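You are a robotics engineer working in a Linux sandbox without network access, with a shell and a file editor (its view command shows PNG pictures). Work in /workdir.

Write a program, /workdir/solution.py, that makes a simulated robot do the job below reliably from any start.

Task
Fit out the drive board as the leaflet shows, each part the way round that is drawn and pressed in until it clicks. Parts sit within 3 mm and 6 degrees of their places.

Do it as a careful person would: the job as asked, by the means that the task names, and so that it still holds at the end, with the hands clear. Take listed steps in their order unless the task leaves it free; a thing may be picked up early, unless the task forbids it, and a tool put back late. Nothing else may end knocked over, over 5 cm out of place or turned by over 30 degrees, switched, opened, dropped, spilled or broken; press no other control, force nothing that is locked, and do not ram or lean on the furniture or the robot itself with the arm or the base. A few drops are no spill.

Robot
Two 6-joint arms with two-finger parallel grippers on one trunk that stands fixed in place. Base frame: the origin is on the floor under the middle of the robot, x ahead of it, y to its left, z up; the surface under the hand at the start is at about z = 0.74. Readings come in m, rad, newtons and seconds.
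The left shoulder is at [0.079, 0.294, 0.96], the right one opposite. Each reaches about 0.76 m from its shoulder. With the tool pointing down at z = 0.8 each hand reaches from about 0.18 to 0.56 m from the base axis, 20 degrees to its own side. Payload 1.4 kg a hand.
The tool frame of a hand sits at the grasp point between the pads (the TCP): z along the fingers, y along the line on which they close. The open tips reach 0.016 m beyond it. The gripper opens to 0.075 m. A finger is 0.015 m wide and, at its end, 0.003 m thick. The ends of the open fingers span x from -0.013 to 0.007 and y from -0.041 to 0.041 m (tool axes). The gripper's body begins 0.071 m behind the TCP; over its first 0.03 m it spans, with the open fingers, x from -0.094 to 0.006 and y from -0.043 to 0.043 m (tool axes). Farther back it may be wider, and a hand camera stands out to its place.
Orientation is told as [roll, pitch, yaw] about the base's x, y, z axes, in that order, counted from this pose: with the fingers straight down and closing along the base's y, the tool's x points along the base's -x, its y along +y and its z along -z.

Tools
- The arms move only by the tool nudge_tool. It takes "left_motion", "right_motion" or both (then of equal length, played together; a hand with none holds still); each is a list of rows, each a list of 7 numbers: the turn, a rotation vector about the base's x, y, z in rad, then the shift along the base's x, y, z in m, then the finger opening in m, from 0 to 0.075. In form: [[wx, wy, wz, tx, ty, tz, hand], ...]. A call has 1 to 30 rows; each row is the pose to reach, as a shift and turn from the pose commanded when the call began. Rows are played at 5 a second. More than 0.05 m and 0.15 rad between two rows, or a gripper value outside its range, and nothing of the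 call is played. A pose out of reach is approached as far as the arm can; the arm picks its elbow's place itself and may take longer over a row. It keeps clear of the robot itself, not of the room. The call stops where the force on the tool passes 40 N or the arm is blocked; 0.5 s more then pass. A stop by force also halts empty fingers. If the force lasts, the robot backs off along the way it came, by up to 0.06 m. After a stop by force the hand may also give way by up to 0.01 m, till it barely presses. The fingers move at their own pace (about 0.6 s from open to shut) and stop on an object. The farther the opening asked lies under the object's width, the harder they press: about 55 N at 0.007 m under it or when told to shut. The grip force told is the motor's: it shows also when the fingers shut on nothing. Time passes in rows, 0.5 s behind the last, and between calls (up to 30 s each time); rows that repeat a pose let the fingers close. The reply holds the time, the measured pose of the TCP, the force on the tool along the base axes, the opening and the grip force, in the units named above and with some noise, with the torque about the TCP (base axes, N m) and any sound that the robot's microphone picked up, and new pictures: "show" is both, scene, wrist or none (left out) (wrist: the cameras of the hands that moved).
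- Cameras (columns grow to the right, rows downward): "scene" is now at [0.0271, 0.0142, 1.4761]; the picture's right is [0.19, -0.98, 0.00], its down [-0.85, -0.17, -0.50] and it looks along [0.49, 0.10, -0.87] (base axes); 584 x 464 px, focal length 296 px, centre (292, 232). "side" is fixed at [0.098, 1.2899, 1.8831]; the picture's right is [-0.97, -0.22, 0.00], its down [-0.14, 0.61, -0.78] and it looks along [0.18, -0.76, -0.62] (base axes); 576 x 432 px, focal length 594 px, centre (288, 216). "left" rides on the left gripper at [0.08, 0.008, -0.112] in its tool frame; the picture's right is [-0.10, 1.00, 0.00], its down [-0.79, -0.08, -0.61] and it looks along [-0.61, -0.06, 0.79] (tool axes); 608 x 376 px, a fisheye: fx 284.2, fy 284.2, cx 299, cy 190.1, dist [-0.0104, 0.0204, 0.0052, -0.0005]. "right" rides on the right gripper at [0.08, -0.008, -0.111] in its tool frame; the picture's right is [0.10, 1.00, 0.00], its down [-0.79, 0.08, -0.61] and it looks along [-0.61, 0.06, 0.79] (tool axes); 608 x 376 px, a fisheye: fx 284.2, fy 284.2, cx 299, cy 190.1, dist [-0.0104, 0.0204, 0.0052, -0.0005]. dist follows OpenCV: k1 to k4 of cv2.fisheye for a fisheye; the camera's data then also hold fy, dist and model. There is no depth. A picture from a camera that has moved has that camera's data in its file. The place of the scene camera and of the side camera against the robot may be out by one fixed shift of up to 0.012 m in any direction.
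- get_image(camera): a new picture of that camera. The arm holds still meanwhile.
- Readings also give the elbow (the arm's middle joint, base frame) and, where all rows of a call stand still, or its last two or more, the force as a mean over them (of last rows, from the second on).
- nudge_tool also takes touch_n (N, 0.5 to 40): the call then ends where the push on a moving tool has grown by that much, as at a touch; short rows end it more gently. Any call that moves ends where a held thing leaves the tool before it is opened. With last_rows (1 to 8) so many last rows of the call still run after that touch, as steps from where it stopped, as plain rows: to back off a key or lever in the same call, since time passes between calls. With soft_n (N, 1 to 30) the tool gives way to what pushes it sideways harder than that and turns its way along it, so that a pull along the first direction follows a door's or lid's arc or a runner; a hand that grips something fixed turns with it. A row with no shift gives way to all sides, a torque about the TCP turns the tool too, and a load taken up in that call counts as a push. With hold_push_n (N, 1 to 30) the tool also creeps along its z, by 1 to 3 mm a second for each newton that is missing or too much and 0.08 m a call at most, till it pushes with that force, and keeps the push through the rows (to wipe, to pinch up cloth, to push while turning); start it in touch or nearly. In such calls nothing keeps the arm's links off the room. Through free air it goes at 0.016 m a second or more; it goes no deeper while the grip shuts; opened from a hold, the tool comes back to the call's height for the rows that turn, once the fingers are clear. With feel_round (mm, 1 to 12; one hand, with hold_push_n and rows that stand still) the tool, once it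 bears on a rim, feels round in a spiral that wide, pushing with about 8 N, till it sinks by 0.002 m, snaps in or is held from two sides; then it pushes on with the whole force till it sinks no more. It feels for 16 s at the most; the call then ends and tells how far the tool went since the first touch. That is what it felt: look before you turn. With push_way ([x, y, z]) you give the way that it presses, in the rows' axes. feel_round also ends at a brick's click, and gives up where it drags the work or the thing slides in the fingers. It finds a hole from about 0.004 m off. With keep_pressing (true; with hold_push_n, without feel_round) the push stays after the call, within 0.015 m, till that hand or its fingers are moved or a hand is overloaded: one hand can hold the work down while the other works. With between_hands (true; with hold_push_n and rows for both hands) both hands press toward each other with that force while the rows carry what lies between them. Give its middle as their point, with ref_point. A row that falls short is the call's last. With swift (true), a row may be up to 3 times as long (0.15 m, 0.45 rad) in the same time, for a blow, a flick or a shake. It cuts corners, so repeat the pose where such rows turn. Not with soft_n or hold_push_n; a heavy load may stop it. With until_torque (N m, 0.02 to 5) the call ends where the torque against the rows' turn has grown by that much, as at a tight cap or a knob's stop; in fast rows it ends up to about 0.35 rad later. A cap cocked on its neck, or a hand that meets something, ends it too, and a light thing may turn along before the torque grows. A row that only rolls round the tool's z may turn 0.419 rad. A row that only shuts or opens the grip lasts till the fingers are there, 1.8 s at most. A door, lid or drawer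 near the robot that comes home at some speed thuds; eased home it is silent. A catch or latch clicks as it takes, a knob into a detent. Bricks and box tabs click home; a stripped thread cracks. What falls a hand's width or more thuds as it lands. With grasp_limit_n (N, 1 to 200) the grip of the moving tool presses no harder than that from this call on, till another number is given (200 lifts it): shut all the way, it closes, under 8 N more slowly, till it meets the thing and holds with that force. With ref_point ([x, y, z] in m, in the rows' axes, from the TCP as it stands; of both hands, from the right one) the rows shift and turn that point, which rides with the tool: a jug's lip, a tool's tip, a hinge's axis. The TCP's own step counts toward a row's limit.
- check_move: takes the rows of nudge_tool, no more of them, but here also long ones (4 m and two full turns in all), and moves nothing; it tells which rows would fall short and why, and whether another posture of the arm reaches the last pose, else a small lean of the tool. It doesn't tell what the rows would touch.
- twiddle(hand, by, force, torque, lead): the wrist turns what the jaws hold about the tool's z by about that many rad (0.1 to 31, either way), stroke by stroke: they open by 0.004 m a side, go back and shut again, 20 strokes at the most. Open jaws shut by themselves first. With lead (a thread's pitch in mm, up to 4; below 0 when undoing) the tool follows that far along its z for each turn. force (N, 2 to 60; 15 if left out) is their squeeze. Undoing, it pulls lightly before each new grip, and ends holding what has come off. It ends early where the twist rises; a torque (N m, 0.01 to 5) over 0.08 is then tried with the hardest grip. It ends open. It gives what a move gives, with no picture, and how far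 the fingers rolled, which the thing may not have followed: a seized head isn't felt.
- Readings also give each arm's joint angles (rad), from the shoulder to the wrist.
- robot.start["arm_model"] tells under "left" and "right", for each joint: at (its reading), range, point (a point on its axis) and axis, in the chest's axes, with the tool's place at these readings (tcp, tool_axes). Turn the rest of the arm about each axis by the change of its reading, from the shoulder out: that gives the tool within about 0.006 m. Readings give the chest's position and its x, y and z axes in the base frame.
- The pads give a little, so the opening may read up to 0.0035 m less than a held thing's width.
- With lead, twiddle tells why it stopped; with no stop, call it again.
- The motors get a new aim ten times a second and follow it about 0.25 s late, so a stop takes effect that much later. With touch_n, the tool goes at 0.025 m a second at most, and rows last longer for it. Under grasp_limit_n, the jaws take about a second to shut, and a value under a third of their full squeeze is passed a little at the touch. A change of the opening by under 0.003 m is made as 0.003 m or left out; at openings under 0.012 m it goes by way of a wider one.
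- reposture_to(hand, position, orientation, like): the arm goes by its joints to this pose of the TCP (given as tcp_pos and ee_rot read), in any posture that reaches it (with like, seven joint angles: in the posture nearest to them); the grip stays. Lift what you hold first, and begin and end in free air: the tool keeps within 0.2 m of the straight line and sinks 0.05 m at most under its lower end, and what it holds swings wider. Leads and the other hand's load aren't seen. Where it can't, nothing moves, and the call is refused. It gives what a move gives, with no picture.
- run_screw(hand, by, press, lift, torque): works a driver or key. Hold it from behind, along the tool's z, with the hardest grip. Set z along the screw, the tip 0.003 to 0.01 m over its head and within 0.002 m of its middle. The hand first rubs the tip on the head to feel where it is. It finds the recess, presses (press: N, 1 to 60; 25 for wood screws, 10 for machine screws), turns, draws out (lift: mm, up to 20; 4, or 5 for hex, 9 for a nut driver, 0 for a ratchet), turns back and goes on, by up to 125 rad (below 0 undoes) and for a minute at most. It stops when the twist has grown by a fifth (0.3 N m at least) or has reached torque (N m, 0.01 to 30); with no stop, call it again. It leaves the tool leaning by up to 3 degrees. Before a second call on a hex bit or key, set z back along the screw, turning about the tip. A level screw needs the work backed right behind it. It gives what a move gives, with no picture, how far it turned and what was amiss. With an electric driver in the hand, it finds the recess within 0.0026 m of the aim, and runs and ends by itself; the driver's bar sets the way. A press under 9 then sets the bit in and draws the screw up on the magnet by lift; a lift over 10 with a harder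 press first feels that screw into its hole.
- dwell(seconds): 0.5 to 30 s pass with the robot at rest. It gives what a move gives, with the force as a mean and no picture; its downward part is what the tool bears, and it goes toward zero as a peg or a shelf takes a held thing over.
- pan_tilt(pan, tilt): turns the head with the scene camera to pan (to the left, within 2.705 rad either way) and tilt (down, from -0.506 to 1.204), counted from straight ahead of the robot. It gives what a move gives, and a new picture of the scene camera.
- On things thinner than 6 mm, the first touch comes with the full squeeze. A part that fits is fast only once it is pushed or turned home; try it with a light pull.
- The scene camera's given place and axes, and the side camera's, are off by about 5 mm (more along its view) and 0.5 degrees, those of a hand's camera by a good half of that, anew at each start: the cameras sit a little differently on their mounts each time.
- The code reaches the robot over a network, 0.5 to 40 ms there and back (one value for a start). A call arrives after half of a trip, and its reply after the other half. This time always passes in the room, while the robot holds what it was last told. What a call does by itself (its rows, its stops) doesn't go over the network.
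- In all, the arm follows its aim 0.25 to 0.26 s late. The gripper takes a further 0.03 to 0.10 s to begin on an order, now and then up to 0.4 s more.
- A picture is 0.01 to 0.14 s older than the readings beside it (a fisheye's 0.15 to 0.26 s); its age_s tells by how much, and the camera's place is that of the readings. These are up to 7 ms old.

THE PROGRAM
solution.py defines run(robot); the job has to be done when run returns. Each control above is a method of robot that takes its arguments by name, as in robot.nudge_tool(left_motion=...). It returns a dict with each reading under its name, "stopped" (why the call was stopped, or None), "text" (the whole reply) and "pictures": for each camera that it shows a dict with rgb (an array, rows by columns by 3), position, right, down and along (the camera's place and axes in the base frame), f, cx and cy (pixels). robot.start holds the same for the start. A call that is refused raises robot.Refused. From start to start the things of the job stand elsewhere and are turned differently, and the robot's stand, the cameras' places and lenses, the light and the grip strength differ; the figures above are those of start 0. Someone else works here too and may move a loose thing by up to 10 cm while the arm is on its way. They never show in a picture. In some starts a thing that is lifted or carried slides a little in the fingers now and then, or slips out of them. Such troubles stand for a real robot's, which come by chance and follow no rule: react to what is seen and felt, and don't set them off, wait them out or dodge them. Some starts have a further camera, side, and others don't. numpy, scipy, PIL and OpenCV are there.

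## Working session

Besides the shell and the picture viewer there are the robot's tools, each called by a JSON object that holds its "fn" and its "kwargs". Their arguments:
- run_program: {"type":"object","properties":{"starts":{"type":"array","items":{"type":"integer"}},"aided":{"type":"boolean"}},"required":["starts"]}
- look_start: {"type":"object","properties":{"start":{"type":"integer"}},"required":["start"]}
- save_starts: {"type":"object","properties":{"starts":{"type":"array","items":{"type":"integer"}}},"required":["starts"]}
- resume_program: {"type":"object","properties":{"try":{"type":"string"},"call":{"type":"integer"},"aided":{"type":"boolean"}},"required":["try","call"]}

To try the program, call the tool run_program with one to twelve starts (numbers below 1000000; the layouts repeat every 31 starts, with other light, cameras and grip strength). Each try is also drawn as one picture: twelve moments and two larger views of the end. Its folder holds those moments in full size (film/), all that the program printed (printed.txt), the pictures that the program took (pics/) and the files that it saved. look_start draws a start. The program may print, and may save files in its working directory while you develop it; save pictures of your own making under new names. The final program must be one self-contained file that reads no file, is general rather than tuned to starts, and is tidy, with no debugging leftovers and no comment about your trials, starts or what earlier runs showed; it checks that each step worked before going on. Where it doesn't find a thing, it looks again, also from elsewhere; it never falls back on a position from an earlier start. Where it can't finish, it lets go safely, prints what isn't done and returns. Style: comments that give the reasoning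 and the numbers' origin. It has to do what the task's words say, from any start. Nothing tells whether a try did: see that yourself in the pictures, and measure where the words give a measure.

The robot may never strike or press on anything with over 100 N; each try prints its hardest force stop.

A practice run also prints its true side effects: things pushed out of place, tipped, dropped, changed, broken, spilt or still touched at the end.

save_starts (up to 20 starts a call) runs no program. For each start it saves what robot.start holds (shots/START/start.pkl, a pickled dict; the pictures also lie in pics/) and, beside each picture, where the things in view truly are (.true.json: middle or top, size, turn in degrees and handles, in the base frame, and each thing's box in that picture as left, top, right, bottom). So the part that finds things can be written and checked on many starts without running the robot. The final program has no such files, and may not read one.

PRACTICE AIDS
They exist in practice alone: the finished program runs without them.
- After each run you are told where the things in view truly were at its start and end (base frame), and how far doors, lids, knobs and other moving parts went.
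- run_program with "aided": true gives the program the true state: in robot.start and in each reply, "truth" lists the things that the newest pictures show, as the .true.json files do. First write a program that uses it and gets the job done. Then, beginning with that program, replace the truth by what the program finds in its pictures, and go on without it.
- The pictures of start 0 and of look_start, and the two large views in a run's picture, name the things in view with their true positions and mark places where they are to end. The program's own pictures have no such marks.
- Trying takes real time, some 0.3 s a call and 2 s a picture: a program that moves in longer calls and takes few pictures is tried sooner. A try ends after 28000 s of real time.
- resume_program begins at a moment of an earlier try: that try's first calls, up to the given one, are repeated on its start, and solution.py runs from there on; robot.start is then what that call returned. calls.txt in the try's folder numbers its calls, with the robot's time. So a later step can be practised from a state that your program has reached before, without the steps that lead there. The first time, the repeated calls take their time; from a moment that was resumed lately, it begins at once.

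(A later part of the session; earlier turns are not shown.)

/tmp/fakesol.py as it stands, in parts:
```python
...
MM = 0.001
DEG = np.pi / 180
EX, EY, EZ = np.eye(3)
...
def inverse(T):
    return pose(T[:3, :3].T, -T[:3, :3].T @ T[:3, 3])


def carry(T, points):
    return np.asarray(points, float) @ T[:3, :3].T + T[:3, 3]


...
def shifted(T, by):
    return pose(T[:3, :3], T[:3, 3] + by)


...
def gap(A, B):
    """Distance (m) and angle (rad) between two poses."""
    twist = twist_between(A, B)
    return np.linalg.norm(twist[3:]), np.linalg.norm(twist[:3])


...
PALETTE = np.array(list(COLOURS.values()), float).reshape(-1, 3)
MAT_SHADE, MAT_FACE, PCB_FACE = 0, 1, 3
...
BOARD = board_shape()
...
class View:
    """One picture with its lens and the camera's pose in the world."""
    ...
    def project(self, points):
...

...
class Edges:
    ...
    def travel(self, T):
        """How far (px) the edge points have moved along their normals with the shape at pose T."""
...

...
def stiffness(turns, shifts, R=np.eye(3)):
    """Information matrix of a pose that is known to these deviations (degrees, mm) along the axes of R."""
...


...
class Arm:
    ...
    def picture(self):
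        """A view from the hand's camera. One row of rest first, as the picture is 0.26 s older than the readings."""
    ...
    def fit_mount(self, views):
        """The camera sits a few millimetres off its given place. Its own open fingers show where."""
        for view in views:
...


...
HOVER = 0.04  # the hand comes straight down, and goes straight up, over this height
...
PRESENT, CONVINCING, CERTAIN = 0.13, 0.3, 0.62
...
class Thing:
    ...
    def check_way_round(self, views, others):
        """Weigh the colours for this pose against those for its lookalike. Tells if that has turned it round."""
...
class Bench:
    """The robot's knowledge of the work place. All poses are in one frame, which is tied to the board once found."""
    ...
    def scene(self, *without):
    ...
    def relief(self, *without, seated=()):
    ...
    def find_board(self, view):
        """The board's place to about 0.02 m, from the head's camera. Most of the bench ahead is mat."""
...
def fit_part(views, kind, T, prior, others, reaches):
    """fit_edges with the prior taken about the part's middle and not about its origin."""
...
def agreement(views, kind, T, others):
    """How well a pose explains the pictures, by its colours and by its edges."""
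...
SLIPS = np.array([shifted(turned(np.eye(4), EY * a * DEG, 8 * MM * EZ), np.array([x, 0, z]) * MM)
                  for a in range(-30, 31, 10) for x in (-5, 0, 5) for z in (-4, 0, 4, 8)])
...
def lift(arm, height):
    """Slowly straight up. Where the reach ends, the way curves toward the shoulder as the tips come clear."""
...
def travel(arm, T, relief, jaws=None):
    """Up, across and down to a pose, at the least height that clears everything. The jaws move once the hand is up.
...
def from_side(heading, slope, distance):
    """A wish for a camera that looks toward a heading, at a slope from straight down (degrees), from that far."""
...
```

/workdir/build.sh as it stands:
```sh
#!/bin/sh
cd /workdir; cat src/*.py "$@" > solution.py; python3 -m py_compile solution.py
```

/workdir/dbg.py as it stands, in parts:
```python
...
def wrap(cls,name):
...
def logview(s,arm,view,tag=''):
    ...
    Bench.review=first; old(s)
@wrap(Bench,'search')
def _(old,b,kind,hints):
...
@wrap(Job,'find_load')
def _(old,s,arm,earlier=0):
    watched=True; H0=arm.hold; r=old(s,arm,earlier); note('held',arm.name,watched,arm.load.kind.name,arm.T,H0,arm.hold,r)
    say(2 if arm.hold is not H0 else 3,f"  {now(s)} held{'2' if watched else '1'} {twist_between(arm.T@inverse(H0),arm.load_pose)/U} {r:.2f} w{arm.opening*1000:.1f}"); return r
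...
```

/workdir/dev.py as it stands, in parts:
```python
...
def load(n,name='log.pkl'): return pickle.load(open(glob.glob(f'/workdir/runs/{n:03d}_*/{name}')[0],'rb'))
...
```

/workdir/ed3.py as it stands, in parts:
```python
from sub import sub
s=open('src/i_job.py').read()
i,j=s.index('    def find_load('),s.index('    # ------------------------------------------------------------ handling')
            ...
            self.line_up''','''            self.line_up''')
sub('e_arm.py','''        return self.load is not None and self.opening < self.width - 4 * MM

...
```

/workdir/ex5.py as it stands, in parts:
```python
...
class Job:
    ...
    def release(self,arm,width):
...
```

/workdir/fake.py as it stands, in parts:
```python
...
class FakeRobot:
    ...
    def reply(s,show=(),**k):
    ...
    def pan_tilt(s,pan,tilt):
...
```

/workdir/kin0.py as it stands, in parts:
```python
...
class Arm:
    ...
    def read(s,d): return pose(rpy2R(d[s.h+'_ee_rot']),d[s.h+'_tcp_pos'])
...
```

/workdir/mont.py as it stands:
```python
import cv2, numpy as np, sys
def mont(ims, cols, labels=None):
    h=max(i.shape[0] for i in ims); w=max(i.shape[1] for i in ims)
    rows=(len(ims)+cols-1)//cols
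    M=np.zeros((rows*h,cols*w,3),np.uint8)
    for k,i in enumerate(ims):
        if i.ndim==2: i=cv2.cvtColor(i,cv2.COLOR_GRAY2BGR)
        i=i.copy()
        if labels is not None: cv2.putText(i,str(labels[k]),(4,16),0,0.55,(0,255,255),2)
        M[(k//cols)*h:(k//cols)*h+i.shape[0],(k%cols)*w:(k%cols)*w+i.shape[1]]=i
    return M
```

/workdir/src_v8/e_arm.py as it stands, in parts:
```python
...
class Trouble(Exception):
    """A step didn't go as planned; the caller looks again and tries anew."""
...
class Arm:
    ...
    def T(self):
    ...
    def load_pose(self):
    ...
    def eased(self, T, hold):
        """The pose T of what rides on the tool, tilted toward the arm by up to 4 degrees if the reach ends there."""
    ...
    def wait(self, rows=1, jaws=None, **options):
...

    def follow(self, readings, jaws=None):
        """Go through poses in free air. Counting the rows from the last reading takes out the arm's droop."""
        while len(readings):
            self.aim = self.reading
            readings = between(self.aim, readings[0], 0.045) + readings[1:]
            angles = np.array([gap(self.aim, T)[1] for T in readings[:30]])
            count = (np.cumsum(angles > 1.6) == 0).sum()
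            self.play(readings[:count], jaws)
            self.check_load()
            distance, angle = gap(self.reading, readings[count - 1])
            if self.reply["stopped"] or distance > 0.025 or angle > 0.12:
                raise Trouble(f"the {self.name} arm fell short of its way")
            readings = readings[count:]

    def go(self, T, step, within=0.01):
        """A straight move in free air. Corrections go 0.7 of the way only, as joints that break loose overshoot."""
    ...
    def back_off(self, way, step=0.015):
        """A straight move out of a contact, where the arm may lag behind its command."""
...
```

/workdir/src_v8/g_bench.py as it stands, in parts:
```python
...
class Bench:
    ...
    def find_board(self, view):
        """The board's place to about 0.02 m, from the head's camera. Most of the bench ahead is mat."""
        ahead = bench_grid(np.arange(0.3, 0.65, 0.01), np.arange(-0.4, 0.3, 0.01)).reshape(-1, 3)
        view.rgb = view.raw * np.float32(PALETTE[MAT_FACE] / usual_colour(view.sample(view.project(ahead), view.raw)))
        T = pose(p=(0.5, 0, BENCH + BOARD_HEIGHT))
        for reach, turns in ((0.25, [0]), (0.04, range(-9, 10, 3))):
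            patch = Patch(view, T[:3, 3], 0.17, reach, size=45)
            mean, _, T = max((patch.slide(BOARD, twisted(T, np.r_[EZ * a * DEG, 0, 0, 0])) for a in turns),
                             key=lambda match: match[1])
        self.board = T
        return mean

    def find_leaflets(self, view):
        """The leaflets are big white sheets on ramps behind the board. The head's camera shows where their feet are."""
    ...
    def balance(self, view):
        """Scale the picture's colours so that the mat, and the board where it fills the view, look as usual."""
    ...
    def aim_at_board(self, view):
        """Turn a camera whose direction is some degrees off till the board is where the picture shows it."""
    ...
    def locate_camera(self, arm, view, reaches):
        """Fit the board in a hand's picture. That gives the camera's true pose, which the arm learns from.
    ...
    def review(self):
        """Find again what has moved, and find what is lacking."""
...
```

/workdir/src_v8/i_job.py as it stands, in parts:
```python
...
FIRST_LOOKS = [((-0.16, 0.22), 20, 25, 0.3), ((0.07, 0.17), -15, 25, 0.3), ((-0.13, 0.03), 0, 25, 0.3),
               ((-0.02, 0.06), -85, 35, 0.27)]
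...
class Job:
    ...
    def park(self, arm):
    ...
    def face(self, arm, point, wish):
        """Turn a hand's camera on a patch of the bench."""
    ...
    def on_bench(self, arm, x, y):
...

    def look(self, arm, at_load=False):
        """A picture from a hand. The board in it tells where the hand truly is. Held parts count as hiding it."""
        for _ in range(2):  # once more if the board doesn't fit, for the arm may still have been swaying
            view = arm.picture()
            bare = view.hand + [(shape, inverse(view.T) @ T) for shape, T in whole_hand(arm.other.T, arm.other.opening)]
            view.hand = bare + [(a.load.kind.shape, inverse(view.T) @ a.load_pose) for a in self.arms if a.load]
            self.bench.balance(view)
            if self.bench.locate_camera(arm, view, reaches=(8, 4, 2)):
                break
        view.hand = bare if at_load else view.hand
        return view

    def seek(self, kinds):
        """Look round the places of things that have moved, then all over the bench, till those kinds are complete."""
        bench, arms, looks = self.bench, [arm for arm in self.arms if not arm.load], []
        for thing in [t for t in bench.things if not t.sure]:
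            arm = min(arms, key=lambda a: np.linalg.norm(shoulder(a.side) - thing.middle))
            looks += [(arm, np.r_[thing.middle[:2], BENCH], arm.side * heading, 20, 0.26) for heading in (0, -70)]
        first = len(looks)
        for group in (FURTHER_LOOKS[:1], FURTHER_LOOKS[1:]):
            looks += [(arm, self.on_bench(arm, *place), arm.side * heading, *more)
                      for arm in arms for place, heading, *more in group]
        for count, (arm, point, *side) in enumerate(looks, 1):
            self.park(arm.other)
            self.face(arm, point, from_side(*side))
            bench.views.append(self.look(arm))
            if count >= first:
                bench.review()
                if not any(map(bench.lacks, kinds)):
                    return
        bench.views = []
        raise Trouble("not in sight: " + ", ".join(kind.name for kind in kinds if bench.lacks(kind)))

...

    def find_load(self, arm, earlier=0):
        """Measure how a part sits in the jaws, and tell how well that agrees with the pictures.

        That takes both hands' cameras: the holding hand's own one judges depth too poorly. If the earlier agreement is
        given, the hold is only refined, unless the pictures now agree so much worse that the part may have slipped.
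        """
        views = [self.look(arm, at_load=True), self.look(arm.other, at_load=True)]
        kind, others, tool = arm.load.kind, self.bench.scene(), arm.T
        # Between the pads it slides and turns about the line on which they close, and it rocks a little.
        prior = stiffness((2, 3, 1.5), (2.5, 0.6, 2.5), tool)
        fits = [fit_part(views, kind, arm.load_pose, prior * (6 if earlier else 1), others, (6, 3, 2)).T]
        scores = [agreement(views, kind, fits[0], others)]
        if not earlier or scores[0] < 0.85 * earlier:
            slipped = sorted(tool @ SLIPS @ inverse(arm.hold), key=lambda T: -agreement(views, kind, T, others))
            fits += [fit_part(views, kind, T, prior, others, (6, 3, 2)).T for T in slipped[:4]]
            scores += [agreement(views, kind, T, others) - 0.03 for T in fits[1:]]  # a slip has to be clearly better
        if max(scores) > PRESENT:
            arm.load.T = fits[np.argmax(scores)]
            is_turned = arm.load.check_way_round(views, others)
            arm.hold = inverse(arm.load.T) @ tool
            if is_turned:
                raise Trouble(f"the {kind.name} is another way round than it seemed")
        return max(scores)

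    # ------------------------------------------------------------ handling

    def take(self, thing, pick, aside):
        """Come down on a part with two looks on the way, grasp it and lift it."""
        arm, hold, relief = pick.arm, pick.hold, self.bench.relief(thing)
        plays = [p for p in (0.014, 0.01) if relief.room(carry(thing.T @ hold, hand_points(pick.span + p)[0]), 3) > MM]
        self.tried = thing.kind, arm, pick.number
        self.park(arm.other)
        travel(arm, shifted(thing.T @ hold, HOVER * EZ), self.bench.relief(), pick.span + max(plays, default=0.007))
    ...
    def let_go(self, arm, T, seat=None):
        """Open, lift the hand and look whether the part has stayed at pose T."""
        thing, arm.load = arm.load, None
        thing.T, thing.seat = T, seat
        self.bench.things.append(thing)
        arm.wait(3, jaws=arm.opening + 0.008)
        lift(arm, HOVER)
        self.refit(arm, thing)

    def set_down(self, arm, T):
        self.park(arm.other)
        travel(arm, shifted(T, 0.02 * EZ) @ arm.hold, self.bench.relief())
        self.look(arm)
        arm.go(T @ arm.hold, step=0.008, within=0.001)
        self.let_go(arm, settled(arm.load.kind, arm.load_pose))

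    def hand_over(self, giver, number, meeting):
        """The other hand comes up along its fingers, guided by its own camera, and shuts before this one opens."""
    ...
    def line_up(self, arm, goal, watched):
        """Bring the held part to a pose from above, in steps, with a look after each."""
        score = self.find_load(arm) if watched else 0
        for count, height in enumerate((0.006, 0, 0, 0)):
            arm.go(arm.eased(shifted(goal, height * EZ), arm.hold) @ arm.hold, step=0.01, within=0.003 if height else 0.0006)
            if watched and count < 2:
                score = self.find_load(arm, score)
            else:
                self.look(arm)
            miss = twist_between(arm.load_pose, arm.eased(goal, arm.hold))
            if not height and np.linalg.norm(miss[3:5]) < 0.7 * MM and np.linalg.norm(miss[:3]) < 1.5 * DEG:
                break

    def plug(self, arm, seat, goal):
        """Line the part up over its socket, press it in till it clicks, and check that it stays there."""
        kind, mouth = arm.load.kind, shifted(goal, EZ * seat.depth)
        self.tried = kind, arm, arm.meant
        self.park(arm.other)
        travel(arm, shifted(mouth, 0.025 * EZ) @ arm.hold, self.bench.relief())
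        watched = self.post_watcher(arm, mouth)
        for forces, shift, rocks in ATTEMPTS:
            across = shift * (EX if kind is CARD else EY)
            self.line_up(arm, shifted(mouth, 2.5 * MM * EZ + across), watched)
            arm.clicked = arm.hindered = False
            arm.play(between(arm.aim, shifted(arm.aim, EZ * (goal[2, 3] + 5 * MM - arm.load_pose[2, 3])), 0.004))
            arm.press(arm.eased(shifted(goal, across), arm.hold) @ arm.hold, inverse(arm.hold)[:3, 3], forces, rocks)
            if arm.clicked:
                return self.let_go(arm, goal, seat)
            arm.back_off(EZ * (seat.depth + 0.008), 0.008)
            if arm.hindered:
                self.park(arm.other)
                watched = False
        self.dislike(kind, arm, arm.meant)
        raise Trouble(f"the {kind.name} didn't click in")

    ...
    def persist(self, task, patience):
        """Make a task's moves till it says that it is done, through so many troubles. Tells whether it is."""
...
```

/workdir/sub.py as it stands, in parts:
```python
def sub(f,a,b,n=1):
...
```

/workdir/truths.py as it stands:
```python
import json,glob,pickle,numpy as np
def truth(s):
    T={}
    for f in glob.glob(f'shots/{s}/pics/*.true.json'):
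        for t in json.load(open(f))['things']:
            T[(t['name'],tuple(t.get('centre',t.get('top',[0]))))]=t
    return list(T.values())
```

```bash
cd /workdir && cat sub.py && python3 - <<'E'
from sub import sub
sub('e_arm.py','''    def follow(self, readings, jaws=None):''','''    def release(self, play):
        """Open the jaws by some play, and farther if a part has tipped and jams between them. Free jaws read under 0.4 N."""
        for _ in range(3):
            self.wait(3, jaws=self.opening + play)
            if self.reply[self.name + "_grip_force"] < 1.5:
                break

    def follow(self, readings, jaws=None):''')
sub('i_job.py','''        arm.wait(3, jaws=arm.opening + 0.008)
        lift(arm, HOVER)''','''        arm.release(0.008)
        lift(arm, HOVER)''')
sub('i_job.py','''        arm.go(T @ arm.hold, step=0.008, within=0.001)
        self.let_go(''','''        arm.go(T @ arm.hold, step=0.008, within=0.001)
        if arm.load_pose[2, 3] > T[2, 3] + MM:
            arm.back_off(2 * MM * EZ)  # it has touched down early, and the arm would spring down as the jaws open
        self.let_go(''')
s=open('src/i_job.py').read()
a=s.index('    def find_load(self'); b=s.index('    # ------------------------------------------------------------ handling')
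s=s[:a]+'''    def find_load(self, arm, refine=False):
        """Measure how a part sits in the jaws, and tell by what angle that differs from what was thought.

        That takes both hands' cameras: the holding hand's own one judges depth too poorly. Just over a socket the
        neighbours hide so much that a wrong pose may fit as well, so there the hold is only refined.
        """
        views = [self.look(arm, at_load=True), self.look(arm.other, at_load=True)]
        kind, others, tool, hold = arm.load.kind, self.bench.scene(), arm.T, arm.hold
        # Between the pads it slides and turns about the line on which they close, and it rocks a little.
        prior = stiffness((2, 3, 1.5), (2.5, 0.6, 2.5), tool) * (6 if refine else 1)
        slipped = [] if refine else sorted(tool @ SLIPS @ inverse(hold), key=lambda T: -agreement(views, kind, T, others))
        fits = [fit_part(views, kind, T, prior, others, (6, 3, 2)).T for T in [arm.load_pose] + slipped[:4]]
        # A slip has to fit clearly better.
        scores = [agreement(views, kind, T, others) - 0.03 * (k > 0) for k, T in enumerate(fits)]
        if max(scores) > PRESENT:
            arm.load.T = fits[np.argmax(scores)]
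            is_turned = arm.load.check_way_round(views, others)
            arm.hold = inverse(arm.load.T) @ tool
            if is_turned:
                raise Trouble(f"the {kind.name} is another way round than it seemed")
        return gap(hold, arm.hold)[1]

'''+s[b:]
open('src/i_job.py','w').write(s)
sub('i_job.py','''        score = self.find_load(arm) if watched else 0
''','''        if watched and self.find_load(arm) > 8 * DEG:
            # The hand would have to lean otherwise than planned, and might then meet the socket or a neighbour.
            raise Trouble(f"the {arm.load.kind.name} has turned in the {arm.name} hand")
''')
sub('i_job.py','''                score = self.find_load(arm, score)
''','''                self.find_load(arm, refine=True)
''')
sub('i_job.py','''        self.tried = kind, arm, arm.meant
        self.park(arm.other)
        travel(arm, shifted(mouth, 0.025 * EZ) @ arm.hold, self.bench.relief())
''','''        above = shifted(mouth, 0.025 * EZ)
        self.tried = kind, arm, arm.meant
        self.park(arm.other)
        travel(arm, above @ arm.hold, self.bench.relief())
''')
sub('i_job.py','''                self.park(arm.other)
                watched = False
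''','''                self.park(arm.other)
                watched = False
            arm.go(arm.eased(above, arm.hold) @ arm.hold, step=0.01)
''')
d=open('dbg.py').read()
d=d.replace("def _(old,s,arm,earlier=0):\n    watched=True; H0=arm.hold; r=old(s,arm,earlier)","def _(old,s,arm,refine=False):\n    watched=True; H0=arm.hold; r=old(s,arm,refine)")
open('dbg.py','w').write(d)
E
diff src_v8/i_job.py src/i_job.py | head -120; awk 'length>125{print FILENAME": "FNR}' src/*.py
```

```text
def sub(f,a,b,n=1):
    s=open('/workdir/src/'+f).read(); assert s.count(a)>=1,(f,a); assert n!=1 or s.count(a)==1,(f,a,s.count(a)); open('/workdir/src/'+f,'w').write(s.replace(a,b))
133,134c133,134
<     def find_load(self, arm, earlier=0):
<         """Measure how a part sits in the jaws, and tell how well that agrees with the pictures.
---
>     def find_load(self, arm, refine=False):
>         """Measure how a part sits in the jaws, and tell by what angle that differs from what was thought.
136,137c136,137
<         That takes both hands' cameras: the holding hand's own one judges depth too poorly. If the earlier agreement is
<         given, the hold is only refined, unless the pictures now agree so much worse that the part may have slipped.
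---
>         That takes both hands' cameras: the holding hand's own one judges depth too poorly. Just over a socket the
>         neighbours hide so much that a wrong pose may fit as well, so there the hold is only refined.
140c140
<         kind, others, tool = arm.load.kind, self.bench.scene(), arm.T
---
>         kind, others, tool, hold = arm.load.kind, self.bench.scene(), arm.T, arm.hold
142,148c142,146
<         prior = stiffness((2, 3, 1.5), (2.5, 0.6, 2.5), tool)
<         fits = [fit_part(views, kind, arm.load_pose, prior * (6 if earlier else 1), others, (6, 3, 2)).T]
<         scores = [agreement(views, kind, fits[0], others)]
<         if not earlier or scores[0] < 0.85 * earlier:
<             slipped = sorted(tool @ SLIPS @ inverse(arm.hold), key=lambda T: -agreement(views, kind, T, others))
<             fits += [fit_part(views, kind, T, prior, others, (6, 3, 2)).T for T in slipped[:4]]
<             scores += [agreement(views, kind, T, others) - 0.03 for T in fits[1:]]  # a slip has to be clearly better
---
>         prior = stiffness((2, 3, 1.5), (2.5, 0.6, 2.5), tool) * (6 if refine else 1)
>         slipped = [] if refine else sorted(tool @ SLIPS @ inverse(hold), key=lambda T: -agreement(views, kind, T, others))
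>         fits = [fit_part(views, kind, T, prior, others, (6, 3, 2)).T for T in [arm.load_pose] + slipped[:4]]
>         # A slip has to fit clearly better.
>         scores = [agreement(views, kind, T, others) - 0.03 * (k > 0) for k, T in enumerate(fits)]
155c153
<         return max(scores)
---
>         return gap(hold, arm.hold)[1]
204c202
<         arm.wait(3, jaws=arm.opening + 0.008)
---
>         arm.release(0.008)
212a211,212
>         if arm.load_pose[2, 3] > T[2, 3] + MM:
>             arm.back_off(2 * MM * EZ)  # it has touched down early, and the arm would spring down as the jaws open
266c266,268
<         score = self.find_load(arm) if watched else 0
---
>         if watched and self.find_load(arm) > 8 * DEG:
>             # The hand would have to lean otherwise than planned, and might then meet the socket or a neighbour.
>             raise Trouble(f"the {arm.load.kind.name} has turned in the {arm.name} hand")
270c272
<                 score = self.find_load(arm, score)
---
>                 self.find_load(arm, refine=True)
279a282
>         above = shifted(mouth, 0.025 * EZ)
282c285
<         travel(arm, shifted(mouth, 0.025 * EZ) @ arm.hold, self.bench.relief())
---
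>         travel(arm, above @ arm.hold, self.bench.relief())
295a299
>             arm.go(arm.eased(above, arm.hold) @ arm.hold, step=0.01)
```

```bash
cd /workdir && cat > t97.py <<'E'
from dev import *
import re
good=[];bad=[]
for f in sorted(glob.glob('runs/02[2457]_start*')):
    h=open(f+'/log.pkl','rb')
    while True:
        e=pickle.load(h)
        if e[0]=='pan_tilt': break
    b=Bench(); v=View(e[2]['pictures']['scene']); good.append(round(float(b.find_board(v)),2))
    if len(good)%6==0:
        # paint the board out with the mat's colour
        p=dict(e[2]['pictures']['scene']); im=np.array(p['rgb']).copy(); uv=v.project(carry(b.board,BOARD.corners*[1.15,1.15,1]))
        c=PALETTE[MAT_FACE]*v.raw.mean((0,1))/v.rgb.mean((0,1))
        cv2.fillConvexPoly(im,cv2.convexHull(np.int32(uv)),tuple(map(float,c))); p['rgb']=im
        bad.append(round(float(Bench().find_board(View(p))),2))
print(sorted(good)); print(bad)
E
timeout 500 python3 t97.py; grep -n "find_board\|survey" src/*.py dbg.py
```

```text
src/g_bench.py:92:    def find_board(self, view):
src/i_job.py:52:    def survey(self):
src/i_job.py:58:        bench.find_board(overview)
src/i_job.py:420:    def complete_survey(self):
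src/i_job.py:513:        self.survey()
src/i_job.py:514:        self.persist(self.complete_survey, 1)
dbg.py:21:@wrap(Job,'survey')
dbg.py:25:        for v in b.views: logview(s,v.arm,v,'survey')Traceback (most recent call last):
  File "/workdir/t97.py", line 5, in <module>
    h=open(f+'/log.pkl','rb')
FileNotFoundError: [Errno 2] No such file or directory: 'runs/022_start66/log.pkl'
```

```bash
cd /workdir && sed -i "s#glob.glob('runs/02\[2457\]_start\*')#[os.path.dirname(x) for x in glob.glob('runs/02[2-7]_start*/log.pkl')]#" t97.py && timeout 500 python3 t97.py
```

```text
[0.83, 0.84, 0.84, 0.85, 0.86, 0.86, 0.87, 0.87, 0.89, 0.89, 0.89, 0.9, 0.92, 0.92, 0.93, 0.94, 0.94, 0.94, 0.95, 0.97, 0.97, 0.98, 0.98, 0.98, 0.99, 0.99, 1.0, 1.0, 1.0, 1.02, 1.04, 1.05, 1.06, 1.06, 1.08, 1.08, 1.1, 1.16]
[-0.09, 0.04, -0.04, -0.08, -0.07, 0.04]
```

```bash
cd /workdir && python3 - <<'E'
from sub import sub
sub('g_bench.py','''        """The board's place to about 0.02 m, from the head's camera. Most of the bench ahead is mat."""''',
'''        """Place the board to about 0.02 m by the head's camera, if it is in sight. Most of the bench ahead is mat."""''')
sub('g_bench.py','''        self.board = T
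        return mean
''','''        if mean > 0.4:  # the evidence per pixel is about 1 on the board, and about 0 anywhere else
            self.board = T
        return self.board is not None
''')
s=open('src/i_job.py').read()
a=s.index('    def survey(self):'); b=s.index('    def look(self')
s=s[:a]+'''    def find_board(self):
        """Seek the board with the head's camera: straight ahead, then to either side."""
        for arm in self.arms:
            self.park(arm)
        for pan in (0.0, 0.3, -0.3):
            overview = View(self.robot.pan_tilt(pan=pan, tilt=1.0)["pictures"]["scene"])
            if self.bench.find_board(overview):
                self.bench.find_leaflets(overview)
                return True
        raise Trouble("the board is not in sight")

    def survey(self, arm):
        """Take a hand's first pictures of the bench. From the board in them, the arm learns its errors."""
        bench, views = self.bench, []
        for place, heading, slope, distance in FIRST_LOOKS:
            self.face(arm, self.on_bench(arm, *place), from_side(arm.side * heading, slope, distance))
            views.append(arm.picture())
            bench.balance(views[-1])
        self.park(arm)
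        arm.fit_mount(views)
        for k in (2, 3, 1, 0):  # those that show most of the board come first
            arm.local = np.zeros(6)
            arm.place(views[k])
            bench.balance(views[k])
            if not arm.errors.sights:
                bench.aim_at_board(views[k])
            bench.locate_camera(arm, views[k], reaches=(10, 6, 3, 2))
            gain = bench.balance(views[k])
            arm.gain = gain if arm.gain is None else arm.gain
        arm.local = np.zeros(6)
        if not arm.errors.sights:
            raise Trouble(f"the {arm.name} hand's camera doesn't make out the board")
        bench.views += views
        return True

'''+s[b:]
open('src/i_job.py','w').write(s)
sub('i_job.py','''        self.survey()
        self.persist(self.complete_survey, 1)
''','''        for task in [self.find_board] + [functools.partial(self.survey, arm) for arm in self.arms]:
            if not self.persist(task, 3):
                return
        self.bench.review()
        self.persist(self.complete_survey, 1)
''')
d=open('dbg.py').read()
a=d.index("@wrap(Job,'survey')"); b=d.index("@wrap(Bench,'search')")
d=d[:a]+'''@wrap(Job,'survey')
def _(old,s,arm):
    r=old(s,arm)
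    if arm.name=='right':
        for v in s.bench.views: logview(s,v.arm,v,'survey')
    return r
'''+d[b:]
open('dbg.py','w').write(d)
E
python3 t93.py | tail -5; timeout 575 ./fk.sh "1 slip=0.04" "7 drop=0.01"
```

```text
unused ['_', '__getattr__', '__init__']
```

```bash
cd /workdir && for f in /tmp/f_1slip004.txt /tmp/f_7drop001.txt; do echo == $f; grep -E "FAKE|Trying|Giving|Not done|All parts|Error|slide|seek|no click|File" $f | cut -c1-120 | head -50; tail -2 $f | cut -c1-120; done; pgrep -f fake.py
```

```text
== /tmp/f_1slip004.txt
Trying again: the processor card is out of reach
t43 TROUBLE  File "solution.py", line 2443, in fill
  File "solution.py", line 2345, in fetch
t43 seek ['processor card']
Trying again: the processor card is out of reach
t56 TROUBLE  File "solution.py", line 2443, in fill
  File "solution.py", line 2345, in fetch
t56 seek ['processor card']
Trying again: not in sight: processor card
  File "solution.py", line 2094, in seek
t159 seek ['processor card']
Trying again: the processor card is out of reach
t171 TROUBLE  File "solution.py", line 2443, in fill
  File "solution.py", line 2345, in fetch
t171 seek ['processor card']
FAKE: slip
t363 plug axis 4 right lean 36 az 0 close [0. 1. 0.] at [557.  -4. 801.]
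  watcher True eye [ 44. 298. 190.] lean 40 az -75 close [ 0.8 -0.3  0.5] at [575. 171. 911.]
== /tmp/f_7drop001.txt
Trying again: the processor card is out of reach
t37 TROUBLE  File "solution.py", line 2443, in fill
  File "solution.py", line 2345, in fetch
t37 seek ['processor card']
Trying again: not in sight: processor card
  File "solution.py", line 2094, in seek
t134 seek ['processor card']
Trying again: the processor card lies otherwise than it seemed
FAKE: hit processor card 210.7
FAKE: hit processor card 210.9
FAKE: hit processor card 211.1
Trying again: the right hand didn't get the processor card as meant
  File "solution.py", line 2172, in grasp
t213 seek ['processor card']
FAKE: hit processor card 234.7
FAKE: hit processor card 235.4
FAKE: hit processor card 236.1
FAKE: let go from 0.7479867201012652
Trying again: the right hand didn't get the processor card as meant
  File "solution.py", line 2172, in grasp
t241 seek ['processor card']
Trying again: the processor card is out of reach
t256 TROUBLE  File "solution.py", line 2443, in fill
  File "solution.py", line 2345, in fetch
t256 seek ['processor card']
Trying again: the processor card is out of reach
t271 TROUBLE  File "solution.py", line 2443, in fill
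  File "solution.py", line 2345, in fetch
t271 seek ['processor card']
Trying again: the processor card is out of reach
t285 TROUBLE  File "solution.py", line 2443, in fill
  File "solution.py", line 2345, in fetch
t285 seek ['processor card']
Trying again: the processor card is out of reach
t299 TROUBLE  File "solution.py", line 2443, in fill
  File "solution.py", line 2345, in fetch
t299 seek ['processor card']

t299 seek ['processor card']
13808
13812
13816
13817
```

```bash
cd /workdir && pkill -f fake.py; head -5 /tmp/f_1slip004.txt /tmp/f_7drop001.txt /tmp/f_25.txt /tmp/f_22.txt | cut -c1-150
```

```text
==> /tmp/f_1slip004.txt <==
fake lacks fuse holder
fake lacks card stand
Trying again: the processor card is out of reach
t43 TROUBLE  File "solution.py", line 2443, in fill
    thing, arm.load = arm.load, None

==> /tmp/f_7drop001.txt <==
fake lacks fuse holder
fake lacks card stand
Trying again: the processor card is out of reach
t37 TROUBLE  File "solution.py", line 2443, in fill
    thing, arm.load = arm.load, None

==> /tmp/f_25.txt <==
fake lacks scrap tray
t43 slide loop jumper at [675. -14.] right F1 c19 lean 44 az 45 close [-0.8 -0.1 -0.6] at [672.  10. 750.] by [ 17. -62.]
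t57 seek ['loop jumper']
t72 slide loop jumper at [691. -78.] right F1 c10 lean 48 az 29 close [0.3 0.7 0.6] at [695. -54. 750.] by [ -0. -32.]
t86 seek ['loop jumper']

==> /tmp/f_22.txt <==
t44 slide yellow fuse at [ 670. -103.] right F1 c9 lean 44 az 38 close [-0.4  0.9  0.2] at [669. -75. 745.] by [ 12. -21.]
t55 seek ['yellow fuse']
t67 take processor card right cost 4.3  at [ 634. -189.  776.]
t74 grasp right lean 42 az 25 close [-0.4  0.9 -0. ] at [ 619. -197.  783.] w 44.0/43.0
t75 plug CPU right lean 42 az -0 close [-0.  1.  0.] at [599.  16. 805.]
```

```bash
cd /workdir && cp -r src src_v9 && ./build.sh && grep -c "" solution.py && grep -n -E "open\(|pickle|truth|import " solution.py; python3 -m pyflakes solution.py 2>/dev/null; pgrep -f fake.py
```

```text
2517
16:import functools
17:import itertools
18:import re
20:import cv2
21:import numpy as np
22:from scipy.ndimage import median_filter, minimum_filter
23:from scipy.spatial import ConvexHull
24:from scipy.spatial.distance import cdist
25:from scipy.spatial.transform import Rotation
```

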